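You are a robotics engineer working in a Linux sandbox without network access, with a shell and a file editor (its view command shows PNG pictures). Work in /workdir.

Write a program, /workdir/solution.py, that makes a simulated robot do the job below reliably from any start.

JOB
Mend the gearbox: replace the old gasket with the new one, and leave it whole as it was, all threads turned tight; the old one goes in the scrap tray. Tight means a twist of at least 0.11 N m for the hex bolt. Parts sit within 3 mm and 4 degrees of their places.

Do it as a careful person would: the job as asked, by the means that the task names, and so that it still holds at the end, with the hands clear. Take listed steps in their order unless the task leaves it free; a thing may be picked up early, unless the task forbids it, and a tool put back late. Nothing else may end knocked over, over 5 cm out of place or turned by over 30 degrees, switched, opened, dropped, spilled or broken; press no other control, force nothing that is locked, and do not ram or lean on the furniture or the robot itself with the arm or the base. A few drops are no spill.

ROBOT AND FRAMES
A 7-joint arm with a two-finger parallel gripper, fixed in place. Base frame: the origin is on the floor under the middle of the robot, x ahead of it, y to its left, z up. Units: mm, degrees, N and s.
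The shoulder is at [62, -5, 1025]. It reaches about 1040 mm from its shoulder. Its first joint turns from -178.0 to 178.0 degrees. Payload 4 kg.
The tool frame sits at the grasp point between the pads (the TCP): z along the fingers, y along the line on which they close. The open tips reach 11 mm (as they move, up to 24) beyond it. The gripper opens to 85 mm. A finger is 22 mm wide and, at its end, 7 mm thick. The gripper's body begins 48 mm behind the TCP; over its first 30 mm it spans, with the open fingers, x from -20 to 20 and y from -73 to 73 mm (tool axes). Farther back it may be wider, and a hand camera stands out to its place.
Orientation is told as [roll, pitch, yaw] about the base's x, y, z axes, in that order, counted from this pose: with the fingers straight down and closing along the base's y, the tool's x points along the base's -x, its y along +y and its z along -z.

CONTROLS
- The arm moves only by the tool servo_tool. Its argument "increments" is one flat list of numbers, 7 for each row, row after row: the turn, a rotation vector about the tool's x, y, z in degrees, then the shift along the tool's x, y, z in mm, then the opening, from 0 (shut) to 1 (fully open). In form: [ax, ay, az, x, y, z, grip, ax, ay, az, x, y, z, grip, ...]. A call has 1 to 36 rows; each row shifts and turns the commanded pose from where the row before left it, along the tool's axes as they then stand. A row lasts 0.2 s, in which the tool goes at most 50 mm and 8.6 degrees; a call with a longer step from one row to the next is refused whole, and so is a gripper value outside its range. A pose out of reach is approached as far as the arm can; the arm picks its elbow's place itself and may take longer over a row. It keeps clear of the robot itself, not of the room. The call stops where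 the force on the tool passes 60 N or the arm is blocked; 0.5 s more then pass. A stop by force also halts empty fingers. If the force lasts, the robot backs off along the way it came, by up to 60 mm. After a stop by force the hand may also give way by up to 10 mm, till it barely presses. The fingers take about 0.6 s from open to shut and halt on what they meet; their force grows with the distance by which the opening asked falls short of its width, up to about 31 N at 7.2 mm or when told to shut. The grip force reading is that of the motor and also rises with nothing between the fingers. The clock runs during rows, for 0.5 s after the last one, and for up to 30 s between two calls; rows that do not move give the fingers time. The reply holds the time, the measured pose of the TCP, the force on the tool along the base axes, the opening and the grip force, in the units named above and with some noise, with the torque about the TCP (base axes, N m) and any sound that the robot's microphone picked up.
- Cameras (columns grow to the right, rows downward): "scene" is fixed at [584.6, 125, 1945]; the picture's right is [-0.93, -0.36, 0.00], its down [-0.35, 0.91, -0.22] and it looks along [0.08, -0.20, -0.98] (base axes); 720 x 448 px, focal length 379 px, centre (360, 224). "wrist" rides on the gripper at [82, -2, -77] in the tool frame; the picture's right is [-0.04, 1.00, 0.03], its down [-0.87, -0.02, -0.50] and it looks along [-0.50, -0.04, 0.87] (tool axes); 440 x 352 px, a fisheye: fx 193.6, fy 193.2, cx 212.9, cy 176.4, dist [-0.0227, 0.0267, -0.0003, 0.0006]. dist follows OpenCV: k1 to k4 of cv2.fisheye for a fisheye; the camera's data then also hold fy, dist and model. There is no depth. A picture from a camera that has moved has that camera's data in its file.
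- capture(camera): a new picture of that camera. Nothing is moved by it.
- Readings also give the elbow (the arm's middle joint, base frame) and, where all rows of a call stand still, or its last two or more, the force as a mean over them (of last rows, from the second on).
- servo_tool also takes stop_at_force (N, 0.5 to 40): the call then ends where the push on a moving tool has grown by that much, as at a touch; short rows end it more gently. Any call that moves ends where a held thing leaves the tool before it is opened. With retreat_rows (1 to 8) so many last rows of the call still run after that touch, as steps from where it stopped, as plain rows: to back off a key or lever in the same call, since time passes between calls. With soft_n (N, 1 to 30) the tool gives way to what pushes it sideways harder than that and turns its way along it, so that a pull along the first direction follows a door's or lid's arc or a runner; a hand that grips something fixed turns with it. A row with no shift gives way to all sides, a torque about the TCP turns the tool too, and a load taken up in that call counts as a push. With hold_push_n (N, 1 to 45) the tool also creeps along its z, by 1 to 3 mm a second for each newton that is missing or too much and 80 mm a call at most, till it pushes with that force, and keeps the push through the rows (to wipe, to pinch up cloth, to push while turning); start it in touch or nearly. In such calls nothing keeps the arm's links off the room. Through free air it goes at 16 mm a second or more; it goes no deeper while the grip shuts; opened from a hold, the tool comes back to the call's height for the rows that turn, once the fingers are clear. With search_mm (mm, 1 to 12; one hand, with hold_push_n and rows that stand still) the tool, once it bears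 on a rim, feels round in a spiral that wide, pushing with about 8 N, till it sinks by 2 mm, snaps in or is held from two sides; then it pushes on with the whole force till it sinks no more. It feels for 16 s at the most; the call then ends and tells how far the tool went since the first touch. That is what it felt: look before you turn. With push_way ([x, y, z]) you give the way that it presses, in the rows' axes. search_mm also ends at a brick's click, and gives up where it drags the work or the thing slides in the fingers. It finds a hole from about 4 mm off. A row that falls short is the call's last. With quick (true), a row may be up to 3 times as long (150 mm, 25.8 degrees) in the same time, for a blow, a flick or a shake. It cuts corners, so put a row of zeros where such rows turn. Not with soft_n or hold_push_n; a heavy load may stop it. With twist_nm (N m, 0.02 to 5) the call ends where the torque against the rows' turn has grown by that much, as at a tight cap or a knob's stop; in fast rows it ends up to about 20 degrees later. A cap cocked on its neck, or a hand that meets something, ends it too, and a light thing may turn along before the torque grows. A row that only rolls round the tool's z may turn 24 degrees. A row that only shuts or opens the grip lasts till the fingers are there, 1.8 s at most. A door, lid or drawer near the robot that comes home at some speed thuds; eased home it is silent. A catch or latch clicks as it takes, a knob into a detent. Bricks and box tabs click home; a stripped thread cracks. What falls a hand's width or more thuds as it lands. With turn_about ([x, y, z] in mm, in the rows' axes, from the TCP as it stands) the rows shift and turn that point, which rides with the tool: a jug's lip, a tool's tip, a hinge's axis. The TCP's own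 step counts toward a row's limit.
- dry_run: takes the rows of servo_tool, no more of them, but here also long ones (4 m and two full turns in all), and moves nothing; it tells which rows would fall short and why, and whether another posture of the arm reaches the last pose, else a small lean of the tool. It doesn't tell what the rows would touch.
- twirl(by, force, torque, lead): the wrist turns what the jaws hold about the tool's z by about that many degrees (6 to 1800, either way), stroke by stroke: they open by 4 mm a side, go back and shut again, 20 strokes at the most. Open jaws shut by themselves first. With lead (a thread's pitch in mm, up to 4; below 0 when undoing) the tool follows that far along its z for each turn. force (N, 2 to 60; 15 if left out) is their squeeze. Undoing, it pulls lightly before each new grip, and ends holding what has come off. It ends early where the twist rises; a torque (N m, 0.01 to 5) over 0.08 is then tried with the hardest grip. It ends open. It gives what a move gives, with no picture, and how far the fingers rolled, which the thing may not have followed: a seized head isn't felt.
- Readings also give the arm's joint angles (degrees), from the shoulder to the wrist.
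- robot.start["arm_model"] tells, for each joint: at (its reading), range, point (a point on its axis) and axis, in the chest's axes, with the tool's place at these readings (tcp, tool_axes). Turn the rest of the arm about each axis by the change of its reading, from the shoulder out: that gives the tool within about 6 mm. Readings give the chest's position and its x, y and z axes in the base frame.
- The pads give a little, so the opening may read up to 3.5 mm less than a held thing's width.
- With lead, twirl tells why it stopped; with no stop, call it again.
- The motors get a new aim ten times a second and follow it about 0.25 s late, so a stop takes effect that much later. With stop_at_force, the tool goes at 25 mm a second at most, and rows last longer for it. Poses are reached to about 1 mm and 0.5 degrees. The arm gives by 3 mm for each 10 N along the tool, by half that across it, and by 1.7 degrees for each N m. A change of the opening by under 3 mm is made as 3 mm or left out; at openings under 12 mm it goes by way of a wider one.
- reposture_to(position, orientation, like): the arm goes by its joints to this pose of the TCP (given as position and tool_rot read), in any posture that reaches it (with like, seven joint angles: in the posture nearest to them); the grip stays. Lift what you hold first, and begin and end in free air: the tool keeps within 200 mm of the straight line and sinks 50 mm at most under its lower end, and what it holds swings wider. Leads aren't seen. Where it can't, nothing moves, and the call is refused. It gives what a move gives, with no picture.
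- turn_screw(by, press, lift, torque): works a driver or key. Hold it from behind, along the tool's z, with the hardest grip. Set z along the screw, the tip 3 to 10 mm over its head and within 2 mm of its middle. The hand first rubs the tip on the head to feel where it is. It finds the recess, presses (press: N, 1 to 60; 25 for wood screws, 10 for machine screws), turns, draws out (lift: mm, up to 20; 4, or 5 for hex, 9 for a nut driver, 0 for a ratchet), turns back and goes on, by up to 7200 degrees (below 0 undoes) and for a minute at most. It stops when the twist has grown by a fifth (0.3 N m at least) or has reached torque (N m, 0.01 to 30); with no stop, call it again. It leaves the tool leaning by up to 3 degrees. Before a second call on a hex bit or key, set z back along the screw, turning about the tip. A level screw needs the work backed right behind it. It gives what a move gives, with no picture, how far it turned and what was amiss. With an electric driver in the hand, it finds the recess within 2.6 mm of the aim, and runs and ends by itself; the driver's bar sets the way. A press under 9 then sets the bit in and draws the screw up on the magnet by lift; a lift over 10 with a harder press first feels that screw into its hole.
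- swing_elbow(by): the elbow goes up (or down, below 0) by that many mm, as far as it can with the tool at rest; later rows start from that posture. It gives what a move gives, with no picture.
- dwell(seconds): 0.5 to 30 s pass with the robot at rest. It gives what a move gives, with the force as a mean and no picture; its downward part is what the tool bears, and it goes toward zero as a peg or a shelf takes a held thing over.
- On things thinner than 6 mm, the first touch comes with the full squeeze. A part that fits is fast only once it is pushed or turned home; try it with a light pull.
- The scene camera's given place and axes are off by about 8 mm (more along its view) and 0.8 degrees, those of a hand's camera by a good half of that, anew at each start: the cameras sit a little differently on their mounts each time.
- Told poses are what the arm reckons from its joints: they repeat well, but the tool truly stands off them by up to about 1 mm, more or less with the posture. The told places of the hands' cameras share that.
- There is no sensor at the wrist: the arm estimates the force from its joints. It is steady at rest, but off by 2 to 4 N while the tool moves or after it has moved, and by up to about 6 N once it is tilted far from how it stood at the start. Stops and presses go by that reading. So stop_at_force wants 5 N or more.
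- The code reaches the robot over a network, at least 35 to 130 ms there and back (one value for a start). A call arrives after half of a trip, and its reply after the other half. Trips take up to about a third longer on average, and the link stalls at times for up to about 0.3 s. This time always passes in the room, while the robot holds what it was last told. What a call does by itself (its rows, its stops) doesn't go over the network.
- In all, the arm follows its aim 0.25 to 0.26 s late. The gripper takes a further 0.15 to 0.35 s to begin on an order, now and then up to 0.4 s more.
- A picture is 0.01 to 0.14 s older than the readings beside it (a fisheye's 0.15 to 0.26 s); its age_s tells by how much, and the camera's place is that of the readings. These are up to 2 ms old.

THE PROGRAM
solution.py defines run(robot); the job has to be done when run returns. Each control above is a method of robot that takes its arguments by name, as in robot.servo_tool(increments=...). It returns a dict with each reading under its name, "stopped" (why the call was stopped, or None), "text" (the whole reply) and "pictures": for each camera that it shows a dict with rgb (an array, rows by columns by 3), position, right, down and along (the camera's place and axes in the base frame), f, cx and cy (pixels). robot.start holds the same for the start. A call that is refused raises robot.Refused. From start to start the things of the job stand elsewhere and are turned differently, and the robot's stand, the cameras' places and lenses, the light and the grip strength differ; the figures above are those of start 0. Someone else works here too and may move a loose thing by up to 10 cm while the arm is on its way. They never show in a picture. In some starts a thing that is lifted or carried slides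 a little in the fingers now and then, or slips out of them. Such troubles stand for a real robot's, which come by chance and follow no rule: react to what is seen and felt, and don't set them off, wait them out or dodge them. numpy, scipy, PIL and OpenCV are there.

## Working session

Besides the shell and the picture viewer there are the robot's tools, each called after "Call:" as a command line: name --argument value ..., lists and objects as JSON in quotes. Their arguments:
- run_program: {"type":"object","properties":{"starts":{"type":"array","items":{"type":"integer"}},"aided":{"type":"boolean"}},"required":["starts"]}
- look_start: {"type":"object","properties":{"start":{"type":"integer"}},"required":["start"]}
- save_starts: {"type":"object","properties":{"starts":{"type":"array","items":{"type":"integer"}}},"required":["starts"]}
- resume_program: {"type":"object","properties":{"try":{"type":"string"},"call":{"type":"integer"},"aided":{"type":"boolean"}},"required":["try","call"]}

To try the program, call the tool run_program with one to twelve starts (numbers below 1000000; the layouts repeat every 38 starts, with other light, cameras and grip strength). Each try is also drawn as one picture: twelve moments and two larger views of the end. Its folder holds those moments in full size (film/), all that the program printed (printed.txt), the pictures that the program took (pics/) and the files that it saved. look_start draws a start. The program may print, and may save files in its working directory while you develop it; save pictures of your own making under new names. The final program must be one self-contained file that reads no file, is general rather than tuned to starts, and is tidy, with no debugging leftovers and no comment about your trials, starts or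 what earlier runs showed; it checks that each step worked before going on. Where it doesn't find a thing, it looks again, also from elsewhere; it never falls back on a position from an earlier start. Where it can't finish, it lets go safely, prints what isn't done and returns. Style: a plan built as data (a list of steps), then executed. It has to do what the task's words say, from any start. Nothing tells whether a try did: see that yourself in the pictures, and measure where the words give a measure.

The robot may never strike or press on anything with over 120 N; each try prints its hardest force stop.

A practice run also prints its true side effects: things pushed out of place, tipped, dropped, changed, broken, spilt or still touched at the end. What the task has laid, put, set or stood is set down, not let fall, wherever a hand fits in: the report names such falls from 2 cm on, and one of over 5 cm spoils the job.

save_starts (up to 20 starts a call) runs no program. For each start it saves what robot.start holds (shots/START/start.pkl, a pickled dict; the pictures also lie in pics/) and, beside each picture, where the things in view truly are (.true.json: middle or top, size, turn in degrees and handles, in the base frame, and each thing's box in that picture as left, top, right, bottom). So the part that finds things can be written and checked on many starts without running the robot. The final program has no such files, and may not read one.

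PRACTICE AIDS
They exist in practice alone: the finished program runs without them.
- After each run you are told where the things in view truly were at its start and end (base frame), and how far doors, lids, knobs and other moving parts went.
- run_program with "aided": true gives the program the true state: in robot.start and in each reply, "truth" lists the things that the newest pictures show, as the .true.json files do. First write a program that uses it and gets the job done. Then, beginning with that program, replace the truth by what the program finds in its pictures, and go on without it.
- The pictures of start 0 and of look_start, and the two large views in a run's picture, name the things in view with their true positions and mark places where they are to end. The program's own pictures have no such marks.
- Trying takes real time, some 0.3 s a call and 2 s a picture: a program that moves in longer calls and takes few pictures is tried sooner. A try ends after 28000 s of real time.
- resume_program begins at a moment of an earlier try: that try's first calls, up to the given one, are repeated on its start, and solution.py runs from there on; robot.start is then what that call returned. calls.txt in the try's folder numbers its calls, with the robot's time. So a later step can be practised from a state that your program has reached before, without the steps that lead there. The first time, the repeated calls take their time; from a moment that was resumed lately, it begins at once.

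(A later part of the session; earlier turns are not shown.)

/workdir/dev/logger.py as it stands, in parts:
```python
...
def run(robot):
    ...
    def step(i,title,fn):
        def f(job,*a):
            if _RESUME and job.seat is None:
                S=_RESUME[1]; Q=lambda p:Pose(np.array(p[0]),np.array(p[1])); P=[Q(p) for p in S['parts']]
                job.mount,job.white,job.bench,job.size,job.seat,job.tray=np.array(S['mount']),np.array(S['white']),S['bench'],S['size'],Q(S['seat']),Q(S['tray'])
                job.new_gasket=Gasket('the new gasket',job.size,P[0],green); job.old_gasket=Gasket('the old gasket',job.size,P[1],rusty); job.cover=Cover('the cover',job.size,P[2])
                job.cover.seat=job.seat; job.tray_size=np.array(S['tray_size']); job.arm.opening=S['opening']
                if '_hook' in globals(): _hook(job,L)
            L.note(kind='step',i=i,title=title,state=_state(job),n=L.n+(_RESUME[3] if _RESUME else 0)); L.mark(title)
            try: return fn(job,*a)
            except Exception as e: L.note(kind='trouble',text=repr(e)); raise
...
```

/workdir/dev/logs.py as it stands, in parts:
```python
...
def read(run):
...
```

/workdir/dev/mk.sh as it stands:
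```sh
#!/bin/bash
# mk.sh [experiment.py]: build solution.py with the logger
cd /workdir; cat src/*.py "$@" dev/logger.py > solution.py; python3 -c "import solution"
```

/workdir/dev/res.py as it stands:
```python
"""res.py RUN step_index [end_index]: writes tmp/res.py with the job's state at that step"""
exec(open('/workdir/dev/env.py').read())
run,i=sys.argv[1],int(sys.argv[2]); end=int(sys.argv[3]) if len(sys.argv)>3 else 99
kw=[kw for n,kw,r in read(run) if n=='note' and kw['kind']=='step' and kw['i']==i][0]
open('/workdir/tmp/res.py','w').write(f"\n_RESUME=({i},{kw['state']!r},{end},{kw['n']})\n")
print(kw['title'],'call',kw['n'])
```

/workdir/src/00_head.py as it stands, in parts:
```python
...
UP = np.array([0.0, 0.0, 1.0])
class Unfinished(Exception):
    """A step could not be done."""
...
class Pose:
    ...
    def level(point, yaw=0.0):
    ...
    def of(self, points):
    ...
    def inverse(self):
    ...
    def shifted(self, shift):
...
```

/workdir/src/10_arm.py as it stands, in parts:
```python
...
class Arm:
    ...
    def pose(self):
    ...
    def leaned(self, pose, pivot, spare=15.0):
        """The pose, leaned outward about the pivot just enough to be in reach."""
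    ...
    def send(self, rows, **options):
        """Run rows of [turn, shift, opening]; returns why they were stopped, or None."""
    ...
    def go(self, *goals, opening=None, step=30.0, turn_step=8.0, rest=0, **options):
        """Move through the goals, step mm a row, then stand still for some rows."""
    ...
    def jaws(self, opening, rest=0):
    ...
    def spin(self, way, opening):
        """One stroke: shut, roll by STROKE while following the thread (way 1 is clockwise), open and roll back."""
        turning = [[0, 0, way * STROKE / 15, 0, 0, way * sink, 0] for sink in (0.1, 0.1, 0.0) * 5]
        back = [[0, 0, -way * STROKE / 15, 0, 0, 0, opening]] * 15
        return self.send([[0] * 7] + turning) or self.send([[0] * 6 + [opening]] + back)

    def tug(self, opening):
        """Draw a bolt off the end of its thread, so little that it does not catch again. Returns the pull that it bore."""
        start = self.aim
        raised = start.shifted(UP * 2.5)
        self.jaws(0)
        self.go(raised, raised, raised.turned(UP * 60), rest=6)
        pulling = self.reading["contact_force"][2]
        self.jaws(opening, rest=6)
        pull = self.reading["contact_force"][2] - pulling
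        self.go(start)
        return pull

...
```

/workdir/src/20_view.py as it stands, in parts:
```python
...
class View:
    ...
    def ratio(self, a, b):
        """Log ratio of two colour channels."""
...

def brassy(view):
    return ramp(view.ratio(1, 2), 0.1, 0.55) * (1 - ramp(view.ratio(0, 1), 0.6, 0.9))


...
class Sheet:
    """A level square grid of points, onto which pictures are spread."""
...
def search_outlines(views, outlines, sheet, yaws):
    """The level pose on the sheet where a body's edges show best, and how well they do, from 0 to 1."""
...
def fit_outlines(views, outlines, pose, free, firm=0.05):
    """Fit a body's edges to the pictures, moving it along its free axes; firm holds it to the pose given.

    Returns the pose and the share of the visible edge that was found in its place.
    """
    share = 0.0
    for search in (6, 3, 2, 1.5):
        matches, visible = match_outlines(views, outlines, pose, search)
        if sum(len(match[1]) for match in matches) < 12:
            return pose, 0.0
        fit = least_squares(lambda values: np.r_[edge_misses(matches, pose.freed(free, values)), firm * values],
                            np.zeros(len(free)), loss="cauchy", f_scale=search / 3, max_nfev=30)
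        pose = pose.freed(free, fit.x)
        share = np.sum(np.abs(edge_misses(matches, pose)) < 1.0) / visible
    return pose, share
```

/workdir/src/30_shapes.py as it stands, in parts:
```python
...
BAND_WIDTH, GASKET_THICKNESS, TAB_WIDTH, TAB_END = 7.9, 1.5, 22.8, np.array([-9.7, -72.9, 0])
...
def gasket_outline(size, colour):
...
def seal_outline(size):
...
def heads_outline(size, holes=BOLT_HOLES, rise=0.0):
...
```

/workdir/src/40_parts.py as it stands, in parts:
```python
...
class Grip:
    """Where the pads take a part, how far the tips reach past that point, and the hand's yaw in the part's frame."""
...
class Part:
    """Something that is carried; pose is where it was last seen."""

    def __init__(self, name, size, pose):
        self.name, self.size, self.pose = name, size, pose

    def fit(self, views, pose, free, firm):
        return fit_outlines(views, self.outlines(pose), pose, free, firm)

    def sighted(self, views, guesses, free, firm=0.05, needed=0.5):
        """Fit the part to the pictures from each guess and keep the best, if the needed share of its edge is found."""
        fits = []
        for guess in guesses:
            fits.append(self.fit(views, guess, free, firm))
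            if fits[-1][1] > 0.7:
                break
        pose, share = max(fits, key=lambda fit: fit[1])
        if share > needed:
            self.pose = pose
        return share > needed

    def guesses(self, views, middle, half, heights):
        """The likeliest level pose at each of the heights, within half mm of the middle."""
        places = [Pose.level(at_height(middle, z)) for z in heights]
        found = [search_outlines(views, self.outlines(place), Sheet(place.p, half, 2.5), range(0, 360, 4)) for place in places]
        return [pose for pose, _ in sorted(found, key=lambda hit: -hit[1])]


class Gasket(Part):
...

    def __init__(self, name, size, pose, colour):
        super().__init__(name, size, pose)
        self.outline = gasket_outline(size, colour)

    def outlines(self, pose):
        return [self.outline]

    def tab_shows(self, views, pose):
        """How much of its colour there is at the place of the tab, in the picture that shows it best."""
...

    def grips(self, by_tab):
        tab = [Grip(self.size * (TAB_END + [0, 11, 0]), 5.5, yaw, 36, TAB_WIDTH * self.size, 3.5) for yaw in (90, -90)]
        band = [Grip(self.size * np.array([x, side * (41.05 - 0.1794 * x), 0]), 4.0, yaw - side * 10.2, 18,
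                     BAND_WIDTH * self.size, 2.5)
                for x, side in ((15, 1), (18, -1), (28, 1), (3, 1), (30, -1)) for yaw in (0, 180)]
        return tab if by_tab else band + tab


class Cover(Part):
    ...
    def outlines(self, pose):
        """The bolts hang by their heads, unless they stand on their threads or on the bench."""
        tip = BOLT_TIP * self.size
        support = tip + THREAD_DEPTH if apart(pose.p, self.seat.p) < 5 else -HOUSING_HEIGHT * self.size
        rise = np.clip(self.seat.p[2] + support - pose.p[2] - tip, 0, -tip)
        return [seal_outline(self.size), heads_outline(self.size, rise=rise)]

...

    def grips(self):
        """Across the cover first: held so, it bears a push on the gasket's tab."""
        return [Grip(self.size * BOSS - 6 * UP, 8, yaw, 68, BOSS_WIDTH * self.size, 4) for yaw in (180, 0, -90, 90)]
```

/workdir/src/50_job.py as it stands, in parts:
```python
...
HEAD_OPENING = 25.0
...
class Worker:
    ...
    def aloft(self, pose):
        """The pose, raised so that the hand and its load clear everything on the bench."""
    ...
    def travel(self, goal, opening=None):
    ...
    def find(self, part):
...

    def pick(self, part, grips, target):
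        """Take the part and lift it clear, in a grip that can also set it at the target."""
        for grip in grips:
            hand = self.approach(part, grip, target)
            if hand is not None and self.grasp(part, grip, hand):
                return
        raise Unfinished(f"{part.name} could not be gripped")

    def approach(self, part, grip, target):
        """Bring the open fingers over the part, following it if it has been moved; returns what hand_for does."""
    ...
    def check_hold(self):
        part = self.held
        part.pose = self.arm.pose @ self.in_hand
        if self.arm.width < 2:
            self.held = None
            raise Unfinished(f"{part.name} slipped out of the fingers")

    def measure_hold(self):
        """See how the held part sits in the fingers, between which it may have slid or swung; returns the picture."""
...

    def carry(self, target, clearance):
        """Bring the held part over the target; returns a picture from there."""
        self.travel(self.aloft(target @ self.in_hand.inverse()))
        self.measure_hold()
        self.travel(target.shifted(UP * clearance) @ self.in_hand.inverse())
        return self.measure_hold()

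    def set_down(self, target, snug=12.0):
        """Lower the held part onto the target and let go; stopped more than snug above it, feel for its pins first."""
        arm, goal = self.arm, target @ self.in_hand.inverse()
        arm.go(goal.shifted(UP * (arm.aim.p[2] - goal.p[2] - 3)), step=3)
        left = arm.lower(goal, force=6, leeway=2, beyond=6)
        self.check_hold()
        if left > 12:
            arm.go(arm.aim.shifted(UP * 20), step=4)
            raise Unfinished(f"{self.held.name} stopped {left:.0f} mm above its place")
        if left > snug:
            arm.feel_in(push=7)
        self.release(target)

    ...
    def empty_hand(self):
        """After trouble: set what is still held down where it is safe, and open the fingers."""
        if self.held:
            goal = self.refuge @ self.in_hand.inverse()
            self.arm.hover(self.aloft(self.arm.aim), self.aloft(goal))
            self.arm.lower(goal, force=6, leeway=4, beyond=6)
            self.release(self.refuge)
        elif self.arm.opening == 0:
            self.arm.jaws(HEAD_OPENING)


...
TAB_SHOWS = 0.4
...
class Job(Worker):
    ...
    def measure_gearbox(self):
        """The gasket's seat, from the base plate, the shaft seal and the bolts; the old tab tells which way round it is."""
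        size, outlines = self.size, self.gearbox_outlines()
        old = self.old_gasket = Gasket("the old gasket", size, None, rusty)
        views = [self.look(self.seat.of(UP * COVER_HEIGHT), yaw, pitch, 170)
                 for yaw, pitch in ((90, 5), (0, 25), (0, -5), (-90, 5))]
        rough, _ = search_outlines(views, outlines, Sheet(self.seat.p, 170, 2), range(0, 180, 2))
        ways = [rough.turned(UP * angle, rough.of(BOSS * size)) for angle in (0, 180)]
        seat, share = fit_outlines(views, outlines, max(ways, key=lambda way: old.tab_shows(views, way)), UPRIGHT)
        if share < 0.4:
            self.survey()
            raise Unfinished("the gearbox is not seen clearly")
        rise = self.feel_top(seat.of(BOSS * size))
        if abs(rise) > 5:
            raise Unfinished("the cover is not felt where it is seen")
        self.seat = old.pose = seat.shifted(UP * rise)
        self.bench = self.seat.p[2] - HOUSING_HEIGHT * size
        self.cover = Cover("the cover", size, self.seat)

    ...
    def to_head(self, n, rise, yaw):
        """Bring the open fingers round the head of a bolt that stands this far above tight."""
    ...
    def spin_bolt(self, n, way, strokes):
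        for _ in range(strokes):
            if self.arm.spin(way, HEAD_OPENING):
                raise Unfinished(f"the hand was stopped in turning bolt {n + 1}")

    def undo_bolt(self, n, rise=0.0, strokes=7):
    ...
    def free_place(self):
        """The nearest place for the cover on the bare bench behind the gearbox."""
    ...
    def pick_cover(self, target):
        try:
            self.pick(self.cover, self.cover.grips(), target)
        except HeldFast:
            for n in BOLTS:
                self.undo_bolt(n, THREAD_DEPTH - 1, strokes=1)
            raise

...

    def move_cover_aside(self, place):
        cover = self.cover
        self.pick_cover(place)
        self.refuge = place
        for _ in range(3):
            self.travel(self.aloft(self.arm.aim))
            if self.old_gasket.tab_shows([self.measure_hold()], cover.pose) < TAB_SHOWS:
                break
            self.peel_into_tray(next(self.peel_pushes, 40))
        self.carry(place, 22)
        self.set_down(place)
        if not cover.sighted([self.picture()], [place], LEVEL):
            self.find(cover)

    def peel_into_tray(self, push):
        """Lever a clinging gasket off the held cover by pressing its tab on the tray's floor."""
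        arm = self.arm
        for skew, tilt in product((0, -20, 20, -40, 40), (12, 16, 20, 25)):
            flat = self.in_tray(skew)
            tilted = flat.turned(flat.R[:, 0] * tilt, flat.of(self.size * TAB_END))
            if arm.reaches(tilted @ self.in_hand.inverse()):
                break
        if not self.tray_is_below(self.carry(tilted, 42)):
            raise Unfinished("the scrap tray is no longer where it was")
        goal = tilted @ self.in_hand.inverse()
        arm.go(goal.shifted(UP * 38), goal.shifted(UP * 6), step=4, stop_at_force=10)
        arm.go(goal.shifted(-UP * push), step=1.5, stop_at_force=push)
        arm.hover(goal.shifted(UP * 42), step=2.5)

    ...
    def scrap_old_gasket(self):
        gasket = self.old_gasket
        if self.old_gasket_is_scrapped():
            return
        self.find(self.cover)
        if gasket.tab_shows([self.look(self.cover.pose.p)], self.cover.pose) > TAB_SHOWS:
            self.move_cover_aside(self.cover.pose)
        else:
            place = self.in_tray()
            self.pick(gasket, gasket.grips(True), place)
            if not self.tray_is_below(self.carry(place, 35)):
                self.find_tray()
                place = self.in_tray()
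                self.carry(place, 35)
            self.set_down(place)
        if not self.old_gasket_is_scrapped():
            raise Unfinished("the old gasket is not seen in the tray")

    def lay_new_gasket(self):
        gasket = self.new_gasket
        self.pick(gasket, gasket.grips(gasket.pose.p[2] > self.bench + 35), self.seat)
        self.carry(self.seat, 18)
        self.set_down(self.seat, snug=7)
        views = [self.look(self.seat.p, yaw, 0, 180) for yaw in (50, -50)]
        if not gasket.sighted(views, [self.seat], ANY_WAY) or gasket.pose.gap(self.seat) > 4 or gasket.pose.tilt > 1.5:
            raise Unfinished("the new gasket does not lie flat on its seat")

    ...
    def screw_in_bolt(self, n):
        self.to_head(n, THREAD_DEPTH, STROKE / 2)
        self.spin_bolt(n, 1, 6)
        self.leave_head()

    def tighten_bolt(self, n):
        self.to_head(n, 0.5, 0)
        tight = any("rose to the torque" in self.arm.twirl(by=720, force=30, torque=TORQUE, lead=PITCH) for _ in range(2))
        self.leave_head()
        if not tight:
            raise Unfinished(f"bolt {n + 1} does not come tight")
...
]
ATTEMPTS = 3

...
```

```bash
cd /workdir && python3 - <<'E'
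import re
def sub(f,a,b,n=1):
    s=open(f).read(); assert s.count(a)==n,(f,a,s.count(a)); open(f,'w').write(s.replace(a,b))
V,P,J,A='src/20_view.py','src/40_parts.py','src/50_job.py','src/10_arm.py'
sub(V,'''def brassy(view):''','''def less_red(view):
    return -view.ratio(0, 1)


def brassy(view):''')
sub(V,"< 1.0) / visible\n","< 1.0) / max(visible, 40)\n")
sub(P,'''    """Something that is carried; pose is where it was last seen."""

    def __init__(self, name, size, pose):
        self.name, self.size, self.pose = name, size, pose

    def fit(self, views, pose, free, firm):
        return fit_outlines(views, self.outlines(pose), pose, free, firm)
''','''    """Something that is carried; pose is where it was last seen. Each of its looks is a list of outlines."""

    def __init__(self, name, size, pose):
        self.name, self.size, self.pose, self.lost = name, size, pose, False

    def fit(self, views, pose, free, firm):
        return max((fit_outlines(views, look, pose, free, firm) for look in self.looks(pose)), key=lambda fit: fit[1])
''')
sub(P,'''            self.pose = pose
        return share > needed''','''            self.pose, self.lost = pose, False
        return share > needed''')
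sub(P,'''        found = [search_outlines(views, self.outlines(place), Sheet(place.p, half, 2.5), range(0, 360, 4)) for place in places]
''','''        found = [search_outlines(views, look, Sheet(place.p, half, 2.5), range(0, 360, 4))
                 for place in places for look in self.looks(place)]
''')
sub(P,'''    def __init__(self, name, size, pose, colour):
        super().__init__(name, size, pose)
        self.outline = gasket_outline(size, colour)

    def outlines(self, pose):
        return [self.outline]
''','''    def __init__(self, name, size, pose, *colours):
        super().__init__(name, size, pose)
        self.outlines = [gasket_outline(size, colour) for colour in colours]
        self.outline = self.outlines[0]

    def looks(self, pose):
        return [[outline] for outline in self.outlines]
''')
sub(P,'''    def grips(self, by_tab):
        tab = [Grip(self.size * (TAB_END + [0, 11, 0]), 5.5, yaw, 36, TAB_WIDTH * self.size, 3.5) for yaw in (90, -90)]
        band = [Grip(self.size * np.array([x, side * (41.05 - 0.1794 * x), 0]), 4.0, yaw - side * 10.2, 18,
                     BAND_WIDTH * self.size, 2.5)
                for x, side in ((15, 1), (18, -1), (28, 1), (3, 1), (30, -1)) for yaw in (0, 180)]
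        return tab if by_tab else band + tab
''','''    def grips(self, bench):
        """On the housing only the tab can be had; on the bare bench the tips go down onto it."""
        def grip(point, depth, yaw, opening, width, play):
            point = self.size * np.array(point)
            depth = np.clip(self.pose.of(point)[2] - bench, GASKET_THICKNESS + 1.5, depth)
            return Grip(point, depth, yaw, opening, width * self.size, play)

        tab = [grip(TAB_END + [0, 11, 0], 5.5, -90, 36, TAB_WIDTH, 3.5)]
        band = [grip([x, side * (41.05 - 0.1794 * x), 0], 4.0, yaw - side * 10.2, 18, BAND_WIDTH, 2.5)
                for x, side in ((15, 1), (18, -1), (28, 1), (3, 1), (30, -1)) for yaw in (0, 180)]
        return tab if self.pose.p[2] > bench + 35 else band + tab
''')
sub(P,'''    def outlines(self, pose):
        """The bolts hang''','''    def looks(self, pose):
        """The bolts hang''')
sub(P,"return [seal_outline(self.size), heads_outline(self.size, rise=rise)]","return [[seal_outline(self.size), heads_outline(self.size, rise=rise)]]")
sub(P,"    def grips(self):","    def grips(self, bench):")
sub(J,'''    def pick(self, part, grips, target):
        """Take the part and lift it clear, in a grip that can also set it at the target."""
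        for grip in grips:
''','''    def pick(self, part, target):
        """Take the part and lift it clear, in a grip that can also set it at the target."""
        if part.lost:
            self.find(part)
        for grip in part.grips(self.bench):
''')
sub(J,'''            self.held = None
            raise Unfinished(f"{part.name} slipped''','''            self.held, part.lost = None, True
            raise Unfinished(f"{part.name} slipped''')
sub(J,'''    def carry(self, target, clearance):
        """Bring the held part over the target; returns a picture from there."""
        self.travel(self.aloft(target @ self.in_hand.inverse()))
        self.measure_hold()
        self.travel(target.shifted(UP * clearance) @ self.in_hand.inverse())
''','''    def holding_at(self, target):
        """The hand's pose that has the held part at the target, or tilted there as little as reach allows."""
        return self.arm.leaned(target @ self.in_hand.inverse(), target.p, spare=10)

    def carry(self, target, clearance):
        """Bring the held part over the target; returns a picture from there."""
        self.travel(self.aloft(self.holding_at(target)))
        self.measure_hold()
        self.travel(self.holding_at(target).shifted(UP * clearance))
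''')
sub(J,"arm, goal = self.arm, target @ self.in_hand.inverse()","arm, goal = self.arm, self.holding_at(target)")
sub(J,"goal = self.refuge @ self.in_hand.inverse()","goal = self.holding_at(self.refuge)")
sub(J,"        goal = tilted @ self.in_hand.inverse()","        goal = self.holding_at(tilted)")
sub(J,'size, None, rusty)','size, None, rusty, less_red)')
sub(J,"self.pick(self.cover, self.cover.grips(), target)","self.pick(self.cover, target)")
sub(J,"self.pick(gasket, gasket.grips(True), place)","self.pick(gasket, place)")
sub(J,"self.pick(gasket, gasket.grips(gasket.pose.p[2] > self.bench + 35), self.seat)","self.pick(gasket, self.seat)")
sub(J,'''    def move_cover_aside(self, place):
        cover = self.cover
        self.pick_cover(place)
        self.refuge = place
        for _ in range(3):
            self.travel(self.aloft(self.arm.aim))
            if self.old_gasket.tab_shows([self.measure_hold()], cover.pose) < TAB_SHOWS:
                break
''','''    def move_cover_aside(self, place, gasket_clings=False):
        cover = self.cover
        self.pick_cover(place)
        self.refuge = place
        for known in (gasket_clings, False, False):
            self.travel(self.aloft(self.arm.aim))
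            if self.old_gasket.tab_shows([self.measure_hold()], cover.pose) < TAB_SHOWS and not known:
                break
''')
sub(J,"self.move_cover_aside(self.cover.pose)","self.move_cover_aside(self.cover.pose, gasket_clings=True)")
sub(J,"self.spin_bolt(n, 1, 6)","self.spin_bolt(n, 1, 5)")
sub(J,"self.to_head(n, 0.5, 0)","self.to_head(n, 1.5, 0)")
sub(J,"ATTEMPTS = 3","ATTEMPTS = 5")
sub(A,'''        return self.send([[0] * 7] + turning) or self.send([[0] * 6 + [opening]] + back)
''','''        stopped = self.send([[0] * 7] + turning)
        empty = "the fingers found no head" if self.width < 4 else None
        return stopped or self.send([[0] * 6 + [opening]] + back) or empty
''')
sub(J,'''            if self.arm.spin(way, HEAD_OPENING):
                raise Unfinished(f"the hand was stopped in turning bolt {n + 1}")
''','''            trouble = self.arm.spin(way, HEAD_OPENING)
            if trouble:
                raise Unfinished(f"in turning bolt {n + 1}: {trouble}")
''')
sub('dev/logger.py',"P[1],rusty)","P[1],rusty,less_red)")
E
dev/mk.sh && echo ok; cat runs/039_start33/printed.txt | tail; sed -n 1,5p runs/038_start33/calls.txt; python3 dev/trace.py 038_start33 'put the cover' | cut -c1-160 | grep -v "sh 0.[0-4]" | head -50
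```

```text
ok
210 [683.4, -133.4, 915.6] [1.2, 0.0, -4.2] [([674.0, -141.0, 849.0], 0), ([686.0, -141.0, 888.0], 2), ([716.0, -197.0, 879.0], 2), ([643.0, -192.0, 882.0], 2)] 
211 [683.0, -133.8, 899.5] [0.1, 0.2, -2.3] [([674.0, -141.0, 849.0], 0), ([686.0, -142.0, 871.0], 1), ([716.0, -197.0, 869.0], 0), ([642.0, -192.0, 869.0], 0)] 
212 [682.9, -133.8, 899.3] [1.5, -0.1, -3.1] [([674.0, -141.0, 849.0], 0), ([686.0, -142.0, 871.0], 1), ([716.0, -197.0, 869.0], 0), ([642.0, -192.0, 869.0], 0)] 
213 [683.0, -133.8, 899.5] [2.1, 0.2, -0.6] [([674.0, -141.0, 849.0], 0), ([685.0, -142.0, 870.0], 0), ([716.0, -197.0, 869.0], 0), ([642.0, -192.0, 869.0], 0)] 
214 [683.5, -133.2, 928.8] [1.3, 1.0, -2.0] [([674.0, -141.0, 849.0], 0), ([685.0, -142.0, 870.0], 0), ([716.0, -197.0, 869.0], 0), ([642.0, -192.0, 869.0], 0)] 
[([716.0, -197.0, 869.0], 0), ([642.0, -192.0, 869.0], 0)]
The gearbox is mended.
1 7.8 s reposture_to
2 8.6 s servo_tool
3 11.1 s servo_tool
4 11.2 s capture
5 12.2 s servo_tool
## 11 put the cover back @ 199
200 servo 659.9 [850.8, -23.1, 874.0] [  0  15 178] F [ 1  0 -1] w 67.9   
201 cap ('side ', [860, -20, 815], -2, 0) ('hex b', [795, -63, 816], 116, 0)
    fit the cover v1 f3 sh 0.75 moved 0.7 tilt 0.6 err [-0.5  0.1 -1.9] 0.5 ttilt 0
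202 servo 661.2 [851.5, -22.7, 860.9] [  0  15 178] F [ 0 -1  1] w 67.9   
203 servo 664.5 [851.6, -23.1, 842.6] [  0  15 178] F [4 1 0] w 67.9   
     lower 0.2
204 servo 666.5 [851.6, -23.0, 842.6] [  0  15 179] F [2 1 1] w 40.3   
205 servo 668.9 [851.5, -22.9, 873.9] [  0  15 179] F [ 0 -1 -4] w 40.3   
206 servo 674.0 [682.3, -132.5, 959.5] [ 0 16 87] F [ 1  1 -4] w 40.3   
207 cap ('side ', [686, -141, 932], -94, 1) ('hex b', [643, -192, 925], -108, 1)
    fit the cover v1 f6 sh 0.97 moved 2.4 tilt 1.7 err [-0.4  0.2 -0.4] 0.5 ttilt 1
208 servo 675.9 [683.0, -133.5, 919.1] [ 2 16 87] F [ 2  0 -4] w 40.3   
209 cap ('side ', [685, -141, 891], -94, 1) ('new g', [674, -141, 849], -94, 0)
    fit the cover v1 f6 sh 0.96 moved 0.4 tilt 0.3 err [ 0.2 -0.4 -0.3] -0.1 ttilt 1
210 servo 677.2 [683.2, -134.0, 915.5] [ 2 16 87] F [ 2  1 -5] w 40.3   
211 servo 679.4 [682.8, -133.9, 906.9] [ 2 16 87] F [-1  1 -6] w 40.3 stopped in row 8: the force on the tool changed by as much a  
212 servo 681.8 [682.7, -133.4, 899.2] [ 2 16 87] F [ 2  1 -2] w 40.3 stopped in row 9: the force on the tool changed by as much a  
     lower 2.0
213 servo 683.1 [683.1, -133.5, 899.0] [ 2 16 87] F [ 2 -2  0] w 68.4   
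214 servo 685.2 [683.0, -133.2, 929.3] [ 2 16 87] F [ 1  1 -2] w 68.4   
215 servo 691.1 [672.7, -166.6, 952.6] [   0    0 -122] F [1 0 0] w 85.2   
216 cap ('side ', [686, -141, 870], -94, 0) ('hex b', [642, -192, 869], -57, 0)
217 servo 696.5 [670.3, -105.2, 952.4] [ 0  0 98] F [ 1 -1 -1] w 85.2   
218 cap ('side ', [686, -141, 870], -94, 0) ('hex b', [645, -75, 869], 20, 0)
    fit the cover v2 f6 sh 0.76 moved 0.9 tilt 0.7 err [-0.7 -0.3 -1.4] 0.3 ttilt 0
```

```bash
cd /workdir && python3 - <<'E'
def sub(f,a,b,n=1):
    s=open(f).read(); assert s.count(a)==n,(f,a,s.count(a)); open(f,'w').write(s.replace(a,b))
sub('src/40_parts.py','''            depth = np.clip(self.pose.of(point)[2] - bench, GASKET_THICKNESS + 1.5, depth)
            return Grip(point, depth, yaw,''','''            return Grip(point, min(depth, self.pose.of(point)[2] - bench + 0.7), yaw,''')
E
cat > tmp/ex20.py <<'E'

def _drop(job):
    g=job.new_gasket; home=g.pose
    place=job.free_place(); 
    place=Pose.level(place.p+UP*1.5,g.pose.yaw)
    job.pick(g,place); job.carry(place,18); job.arm.jaws(30); job.held=None; g.lost=True; job._home=home
def _again(job):
    g=job.new_gasket
    job.pick(g,job.seat); print('grip',job.grip.point,job.grip.yaw,job.arm.width)
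    job.carry(job.seat.shifted(UP*45),18); print('carried',job.arm.width,g.pose.tilt)
    job.carry(job._home,18); job.set_down(job._home)
PLAN=PLAN[:4]+[('drop',_drop),('again',_again)]+PLAN[-1:]
E
dev/mk.sh tmp/ex20.py
```

```text
(no output)
```

Call:
run_program --starts '[5,26,29]' --aided true

```text
start 5: the program ran to its end; ended at 329 s after 151 calls; force stops 0; side effects: none; picture: runs/044_start5/film.png
truly, at the start (base frame, mm): new gasket middle [586.0, 222.0, 808.0], turned -121.0 degrees; side cover middle [547.0, -79.0, 866.0], turned -86.0 degrees; hex bolt middle [581.0, -13.0, 859.0], turned 118.0 degrees; hex bolt middle [498.0, -19.0, 859.0], turned 29.0 degrees; hex bolt middle [584.0, -129.0, 859.0], turned -86.0 degrees; hex bolt middle [511.0, -134.0, 860.0], turned 46.0 degrees; old gasket middle [535.0, -80.0, 846.0], turned -86.0 degrees; scrap top [571.0, -303.0, 796.0], turned -97.0 degrees; bolt block middle [574.0, 59.0, 808.0], turned -91.0 degrees; gasket rest middle [588.0, 226.0, 800.0], turned -104.0 degrees
truly, at the end (base frame, mm): new gasket middle [586.0, 222.0, 808.0], turned -121.0 degrees; side cover middle [547.0, -79.0, 866.0], turned -86.0 degrees; hex bolt middle [581.0, -13.0, 859.0], turned 118.0 degrees; hex bolt middle [498.0, -19.0, 859.0], turned 29.0 degrees; hex bolt middle [584.0, -129.0, 859.0], turned -86.0 degrees; hex bolt middle [511.0, -134.0, 860.0], turned 46.0 degrees; old gasket middle [535.0, -80.0, 846.0], turned -86.0 degrees; scrap top [571.0, -303.0, 796.0], turned -97.0 degrees; bolt block middle [574.0, 59.0, 808.0], turned -91.0 degrees; gasket rest middle [588.0, 226.0, 800.0], turned -104.0 degrees; scrap tray middle [571.0, -303.0, 806.0], turned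 -97.0 degrees
truly, parts that move: choke lever turns from 0 (shut) to 45 (open) degrees: -0 at the start, -0 to -0 on the way, -0 at the end; fuel tap turns from 0 (shut) to 60 (open) degrees: 0.1 at the start, 0.1 to 0.1 on the way, 0.1 at the end; throttle lever turns from 0 (shut) to 30 (open) degrees: 0 at the start, 0 to 0 on the way, 0 at the end; ignition switch turns from 0 (shut) to 90 (open) degrees: 0 at the start, 0 to 0 on the way, 0 at the end
grip [ -9.80848502 -62.59229102   0.        ] -90 21.8
carried 21.8 0.29429393041938995
The gearbox is mended.

start 26: the program ran to its end; ended at 834 s after 381 calls; force stops 0; side effects: none; picture: runs/044_start26/film.png
truly, at the start (base frame, mm): new gasket middle [665.0, 257.0, 809.0], turned 85.0 degrees; side cover middle [620.0, -60.0, 871.0], turned -88.0 degrees; hex bolt middle [659.0, 7.0, 865.0], turned 101.0 degrees; hex bolt middle [572.0, 5.0, 863.0], turned -88.0 degrees; hex bolt middle [657.0, -114.0, 864.0], turned 55.0 degrees; hex bolt middle [580.0, -117.0, 864.0], turned -164.0 degrees; old gasket middle [608.0, -60.0, 849.0], turned -88.0 degrees; scrap top [613.0, -299.0, 797.0], turned -88.0 degrees; scrap tray middle [613.0, -299.0, 808.0], turned -88.0 degrees
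truly, at the end (base frame, mm): new gasket middle [783.0, 93.0, 794.0], turned 84.0 degrees; side cover middle [620.0, -60.0, 871.0], turned -88.0 degrees; hex bolt middle [659.0, 7.0, 865.0], turned 101.0 degrees; hex bolt middle [572.0, 5.0, 863.0], turned -88.0 degrees; hex bolt middle [657.0, -114.0, 864.0], turned 55.0 degrees; hex bolt middle [580.0, -117.0, 864.0], turned -164.0 degrees; old gasket middle [608.0, -60.0, 849.0], turned -88.0 degrees; scrap top [613.0, -299.0, 797.0], turned -88.0 degrees; bolt block middle [595.0, 125.0, 807.0], turned -94.0 degrees
truly, parts that move: choke lever turns from 0 (shut) to 45 (open) degrees: -0 at the start, -0 to -0 on the way, -0 at the end; fuel tap turns from 0 (shut) to 60 (open) degrees: 0.1 at the start, 0.1 to 0.1 on the way, 0.1 at the end; throttle lever turns from 0 (shut) to 30 (open) degrees: 0 at the start, 0 to 0 on the way, 0 at the end; ignition switch turns from 0 (shut) to 90 (open) degrees: 0 at the start, 0 to 0 on the way, 0 at the end
Trouble with the step 'again': the new gasket could not be gripped
Trouble with the step 'again': the new gasket could not be gripped
Trouble with the step 'again': the new gasket could not be gripped
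Trouble with the step 'again': the new gasket could not be gripped
Trouble with the step 'again': the new gasket could not be gripped
Not done: again

start 29: the program ran to its end; ended at 939 s after 450 calls; force stops 0; side effects: none; picture: runs/044_start29/film.png
truly, at the start (base frame, mm): new gasket middle [591.0, 383.0, 819.0], turned 127.0 degrees; side cover middle [541.0, 78.0, 877.0], turned -86.0 degrees; hex bolt middle [575.0, 145.0, 870.0], turned 117.0 degrees; hex bolt middle [491.0, 139.0, 871.0], turned 166.0 degrees; hex bolt middle [578.0, 27.0, 871.0], turned 53.0 degrees; hex bolt middle [504.0, 22.0, 871.0], turned 165.0 degrees; old gasket middle [529.0, 77.0, 856.0], turned -86.0 degrees; scrap top [577.0, -149.0, 806.0], turned -77.0 degrees; scrap tray middle [577.0, -149.0, 816.0], turned -77.0 degrees; bolt block middle [583.0, 233.0, 818.0], turned -64.0 degrees
truly, at the end (base frame, mm): new gasket middle [731.0, 62.0, 803.0], turned 126.0 degrees; side cover middle [541.0, 78.0, 877.0], turned -86.0 degrees; hex bolt middle [575.0, 145.0, 870.0], turned 117.0 degrees; hex bolt middle [491.0, 139.0, 871.0], turned 166.0 degrees; hex bolt middle [578.0, 27.0, 871.0], turned 53.0 degrees; hex bolt middle [504.0, 22.0, 871.0], turned 165.0 degrees; old gasket middle [529.0, 77.0, 856.0], turned -86.0 degrees; scrap top [577.0, -149.0, 806.0], turned -77.0 degrees; scrap tray middle [577.0, -149.0, 816.0], turned -77.0 degrees; bolt block middle [583.0, 233.0, 818.0], turned -64.0 degrees
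truly, parts that move: throttle lever turns from 0 (shut) to 30 (open) degrees: 0 at the start, 0 to 0 on the way, 0 at the end; choke lever turns from 0 (shut) to 45 (open) degrees: -0 at the start, -0 to -0 on the way, -0 at the end; fuel tap turns from 0 (shut) to 60 (open) degrees: 0.1 at the start, 0.1 to 0.1 on the way, 0.1 at the end; ignition switch turns from 0 (shut) to 90 (open) degrees: 0 at the start, 0 to 0 on the way, 0 at the end
Trouble with the step 'again': the new gasket could not be gripped
Trouble with the step 'again': the new gasket could not be gripped
Trouble with the step 'again': the new gasket could not be gripped
Trouble with the step 'again': the new gasket could not be gripped
Trouble with the step 'again': the new gasket could not be gripped
Not done: again
```

```bash
cd /workdir && for s in 5 26 29; do echo == $s; python3 dev/trace.py 044_start$s 'again' | cut -c1-130 | grep -A1 -E "lower|##" | grep -v "^--" | head -30 | paste - - ; done; python3 - <<'E'
exec(open('/workdir/dev/env.py').read())
for s in (5,26,29):
    st=[kw['state'] for n,kw,r in read(f'044_start{s}') if n=='note' and kw['kind']=='step'][-1]; print(st['bench'],st['size'])
E
```

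```text
== 5
## 5 again @ 54	55 servo 124.5 [704.7, -61.9, 976.1] [ -2  -8 127] F [-1  0  1] w 85.0   
     lower 1.6	67 servo 149.8 [732.5, -66.3, 817.9] [   0    0 -131] F [-1  1  4] w 0.0   
     lower 1.5	74 servo 165.2 [732.4, -66.1, 818.0] [ 0  0 50] F [0 1 5] w 0.0   
     lower 1.7	81 servo 180.9 [665.4, -30.2, 817.8] [   0    0 -110] F [-1  1  5] w 0.0   
     lower 1.6	88 servo 196.5 [667.3, -30.3, 818.1] [ 0  0 70] F [0 0 5] w 0.0   
     lower 1.6	95 servo 211.4 [726.7, -77.6, 818.1] [   0    0 -130] F [-3  1  4] w 0.0   
     lower 1.5	102 servo 226.7 [726.9, -77.0, 817.9] [ 0  0 49] F [-1  0  2] w 0.0   
     lower 1.6	109 servo 242.1 [743.2, -57.7, 817.9] [   0    0 -130] F [0 2 4] w 0.0   
     lower 1.7	116 servo 257.8 [743.1, -57.0, 818.0] [ 0  0 49] F [-2  0  4] w 0.0   
     lower 1.4	123 servo 274.1 [662.9, -42.3, 817.8] [   0    0 -110] F [0 0 3] w 0.0   
     lower 1.5	130 servo 289.3 [663.0, -42.6, 817.9] [ 0  0 70] F [-3  0  6] w 0.0   
     lower 0.8	137 servo 302.5 [661.9, 4.8, 816.6] [  0   0 150] F [-1  0  3] w 21.8   
     lower -0.2	149 servo 322.4 [548.8, 263.3, 831.8] [  0   0 149] F [0 1 0] w 35.5   
== 26
## 5 again @ 41	42 servo 93.5 [752.0, 55.0, 973.9] [ -9  -2 138] F [-2 -1  1] w 84.9   
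     lower 1.4	54 servo 117.5 [732.3, 109.5, 818.5] [ 0  0 75] F [-1  1  5] w 0.0   
     lower 1.5	61 servo 132.6 [733.0, 109.9, 818.5] [   0    0 -105] F [ 2 -1  5] w 0.0   
     lower 2.6	68 servo 147.1 [810.1, 105.4, 819.3] [-9  0 95] F [-1 -1  4] w 17.9   
     lower 2.5	74 servo 160.3 [809.9, 105.4, 819.2] [  9   0 -85] F [-1  0  7] w 17.9   
     lower 1.5	80 servo 175.2 [736.5, 123.2, 818.5] [ 0  0 75] F [-1  0  6] w 0.0   
     lower 1.5	87 servo 190.8 [737.8, 122.8, 818.3] [   0    0 -105] F [ 0 -1  6] w 0.0   
     lower 1.4	94 servo 205.4 [730.8, 96.4, 818.5] [ 0  0 75] F [-1  0  7] w 0.0   
     lower 1.6	101 servo 220.4 [731.4, 96.5, 818.4] [   0    0 -105] F [ 1 -1  4] w 0.0   
     lower 2.6	108 servo 235.3 [810.0, 117.5, 819.3] [-9  0 95] F [0 1 5] w 17.9   
     lower 2.4	114 servo 248.6 [810.7, 118.4, 819.0] [  9   0 -85] F [0 0 6] w 17.7   
## 5 again @ 115	116 servo 257.8 [734.9, 109.1, 848.0] [ 0  0 75] F [-1  0  4] w 17.9   
     lower 1.5	120 servo 262.8 [734.7, 108.7, 818.4] [ 0  0 75] F [0 2 6] w 0.0   
     lower 1.6	127 servo 278.1 [735.9, 109.1, 818.6] [   0    0 -105] F [-1  0  6] w 0.0   
     lower 2.6	134 servo 292.1 [811.7, 104.4, 819.3] [-9  0 95] F [-2  1  4] w 17.9   
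== 29
## 5 again @ 41	42 servo 90.5 [708.8, 25.6, 987.1] [ -3  -8 135] F [-1  0 -1] w 85.3   
     lower 1.3	54 servo 112.5 [666.2, 39.0, 827.1] [  1   0 117] F [-2  0  4] w 0.0   
     lower 1.4	61 servo 126.9 [665.9, 40.0, 827.0] [  0   0 -63] F [ 0 -1  3] w 0.0   
     lower 1.3	68 servo 140.9 [726.0, 89.9, 827.1] [  0   0 138] F [-1  0  3] w 0.0   
     lower 1.5	75 servo 155.5 [726.7, 90.1, 827.1] [  0   0 -42] F [0 0 4] w 0.0   
     lower 1.4	82 servo 171.5 [660.5, 51.7, 827.1] [  0   0 117] F [-2  0  5] w 0.0   
     lower 1.4	89 servo 186.5 [660.8, 53.0, 827.3] [  0   0 -63] F [-1 -1  5] w 0.0   
     lower 1.3	96 servo 201.6 [674.2, 28.9, 827.1] [  0   0 117] F [-1  0  4] w 0.0   
     lower 1.5	103 servo 216.4 [674.2, 30.7, 827.2] [  0   0 -63] F [-1 -1  4] w 0.0   
     lower 1.4	110 servo 230.4 [721.0, 99.9, 827.2] [  0   0 137] F [-1  0  4] w 0.0   
     lower 1.3	117 servo 245.0 [720.9, 100.2, 827.1] [  0   0 -43] F [0 0 4] w 0.0   
     lower 0.5	125 servo 263.0 [766.2, 82.8, 827.1] [ 0 -1 37] F [ 0 -1  4] w 0.0   
## 5 again @ 127	128 servo 270.3 [668.7, 41.2, 856.8] [  0   0 117] F [-1 -1  0] w 18.0   
     lower 1.3	132 servo 275.4 [671.2, 39.9, 826.9] [  0   0 117] F [-1 -2  3] w 0.0   
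     lower 1.4	139 servo 290.2 [671.3, 41.4, 827.1] [  0   0 -64] F [-1 -1  4] w 0.0   
791.950938647704 1.0111840229455862
792.7124543958789 1.0563704222187746
801.4466357789906 1.0208247784755802
```

```bash
cd /workdir && python3 dev/res.py 044_start29 5 && cat > tmp/ex21.py <<'E'

def _again(job):
    g=job.new_gasket; arm=job.arm
    job.find(g)
    for which,opening,extra in ((0,18,1),(0,18,2),(0,36,0),(0,36,1),(0,50,0),(-1,36,0),(-1,36,1),(-1,36,2),(-1,50,0)):
        grip=g.grips(job.bench)[which]
        grip=Grip(grip.point,grip.depth,grip.yaw,opening,grip.width,grip.play)
        g.pose=Pose.level(g.pose.p,g.pose.yaw)
        hand=job.approach(g,grip,g.pose); goal=g.pose@hand
        arm.go(goal.shifted(UP*8),step=8); arm.go(goal.shifted(-UP*extra),step=1.5,rest=2)
        f0=arm.reading['contact_force'][2]; z0=arm.pose.p[2]
        w=arm.jaws(0,rest=2); print(which,opening,extra,'z',z0,arm.pose.p[2],'F',f0,arm.reading['contact_force'][2],'w',w,end=' ')
        if w>2:
            arm.go(goal.shifted(UP*12),step=3,rest=3); print('lifted w',arm.width,end=' '); arm.go(goal.shifted(UP*2),step=3)
        print()
        arm.jaws(opening); arm.go(goal.shifted(UP*32),step=8)
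PLAN=PLAN[:4]+[('drop',_again),('again',_again)]+PLAN[-1:]
E
dev/mk.sh tmp/res.py tmp/ex21.py
```

```text
again call 41
```

Call:
resume_program --try "044_start29" --call 41 --aided true

```text
start 29: the program ran to its end; ended at 212 s after 73 calls; force stops 0; side effects: none; picture: runs/045_start29/film.png
truly, at the start (base frame, mm): new gasket middle [591.0, 383.0, 819.0], turned 127.0 degrees; side cover middle [541.0, 78.0, 877.0], turned -86.0 degrees; hex bolt middle [575.0, 145.0, 870.0], turned 117.0 degrees; hex bolt middle [491.0, 139.0, 871.0], turned 166.0 degrees; hex bolt middle [578.0, 27.0, 871.0], turned 53.0 degrees; hex bolt middle [504.0, 22.0, 871.0], turned 165.0 degrees; old gasket middle [529.0, 77.0, 856.0], turned -86.0 degrees; scrap top [577.0, -149.0, 806.0], turned -77.0 degrees; scrap tray middle [577.0, -149.0, 816.0], turned -77.0 degrees; bolt block middle [583.0, 233.0, 818.0], turned -64.0 degrees
truly, at the end (base frame, mm): new gasket middle [707.0, 62.0, 803.0], turned 127.0 degrees; side cover middle [541.0, 78.0, 877.0], turned -86.0 degrees; hex bolt middle [575.0, 145.0, 870.0], turned 117.0 degrees; hex bolt middle [491.0, 139.0, 871.0], turned 166.0 degrees; hex bolt middle [578.0, 27.0, 871.0], turned 53.0 degrees; hex bolt middle [504.0, 22.0, 871.0], turned 165.0 degrees; old gasket middle [529.0, 77.0, 856.0], turned -86.0 degrees; scrap top [577.0, -149.0, 806.0], turned -77.0 degrees; scrap tray middle [577.0, -149.0, 816.0], turned -77.0 degrees; bolt block middle [583.0, 233.0, 818.0], turned -64.0 degrees
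truly, parts that move: throttle lever turns from 0 (shut) to 30 (open) degrees: 0 at the start, 0 to 0 on the way, 0 at the end; choke lever turns from 0 (shut) to 45 (open) degrees: -0 at the start, -0 to -0 on the way, -0 at the end; fuel tap turns from 0 (shut) to 60 (open) degrees: 0.1 at the start, 0.1 to 0.1 on the way, 0.1 at the end; ignition switch turns from 0 (shut) to 90 (open) degrees: 0 at the start, 0 to 0 on the way, 0 at the end
0 18 1 z 826.1 827.0 F 3.9 5.3 w 0.0 
0 18 2 z 825.9 827.0 F 4.8 5.7 w 0.0 
0 36 0 z 824.7 827.2 F 1.0 3.6 w 0.0 
0 36 1 z 824.6 827.1 F 3.3 5.7 w 0.0 
0 50 0 z 824.7 827.2 F 0.2 3.3 w 0.0 
-1 36 0 z 824.8 826.9 F 1.5 3.9 w 0.0 
-1 36 1 z 824.5 827.0 F 2.6 5.5 w 0.0 
-1 36 2 z 824.8 827.1 F 3.5 5.8 w 0.0 
-1 50 0 z 823.8 827.0 F 1.8 4.6 w 0.0 
The gearbox is mended.
```

```bash
cd /workdir && python3 - <<'E'
def sub(f,a,b,n=1):
    s=open(f).read(); assert s.count(a)==n,(f,a,s.count(a)); open(f,'w').write(s.replace(a,b))
P='src/40_parts.py'
sub(P,'"""On the housing only the tab can be had; on the bare bench the tips go down onto it."""','"""On the housing or on the bare bench, only the tab can be had."""')
sub(P,"return tab if self.pose.p[2] > bench + 35 else band + tab","return band + tab if 4 < self.pose.p[2] - bench < 35 else tab")
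E
dev/mk.sh
```

```text
(no output)
```

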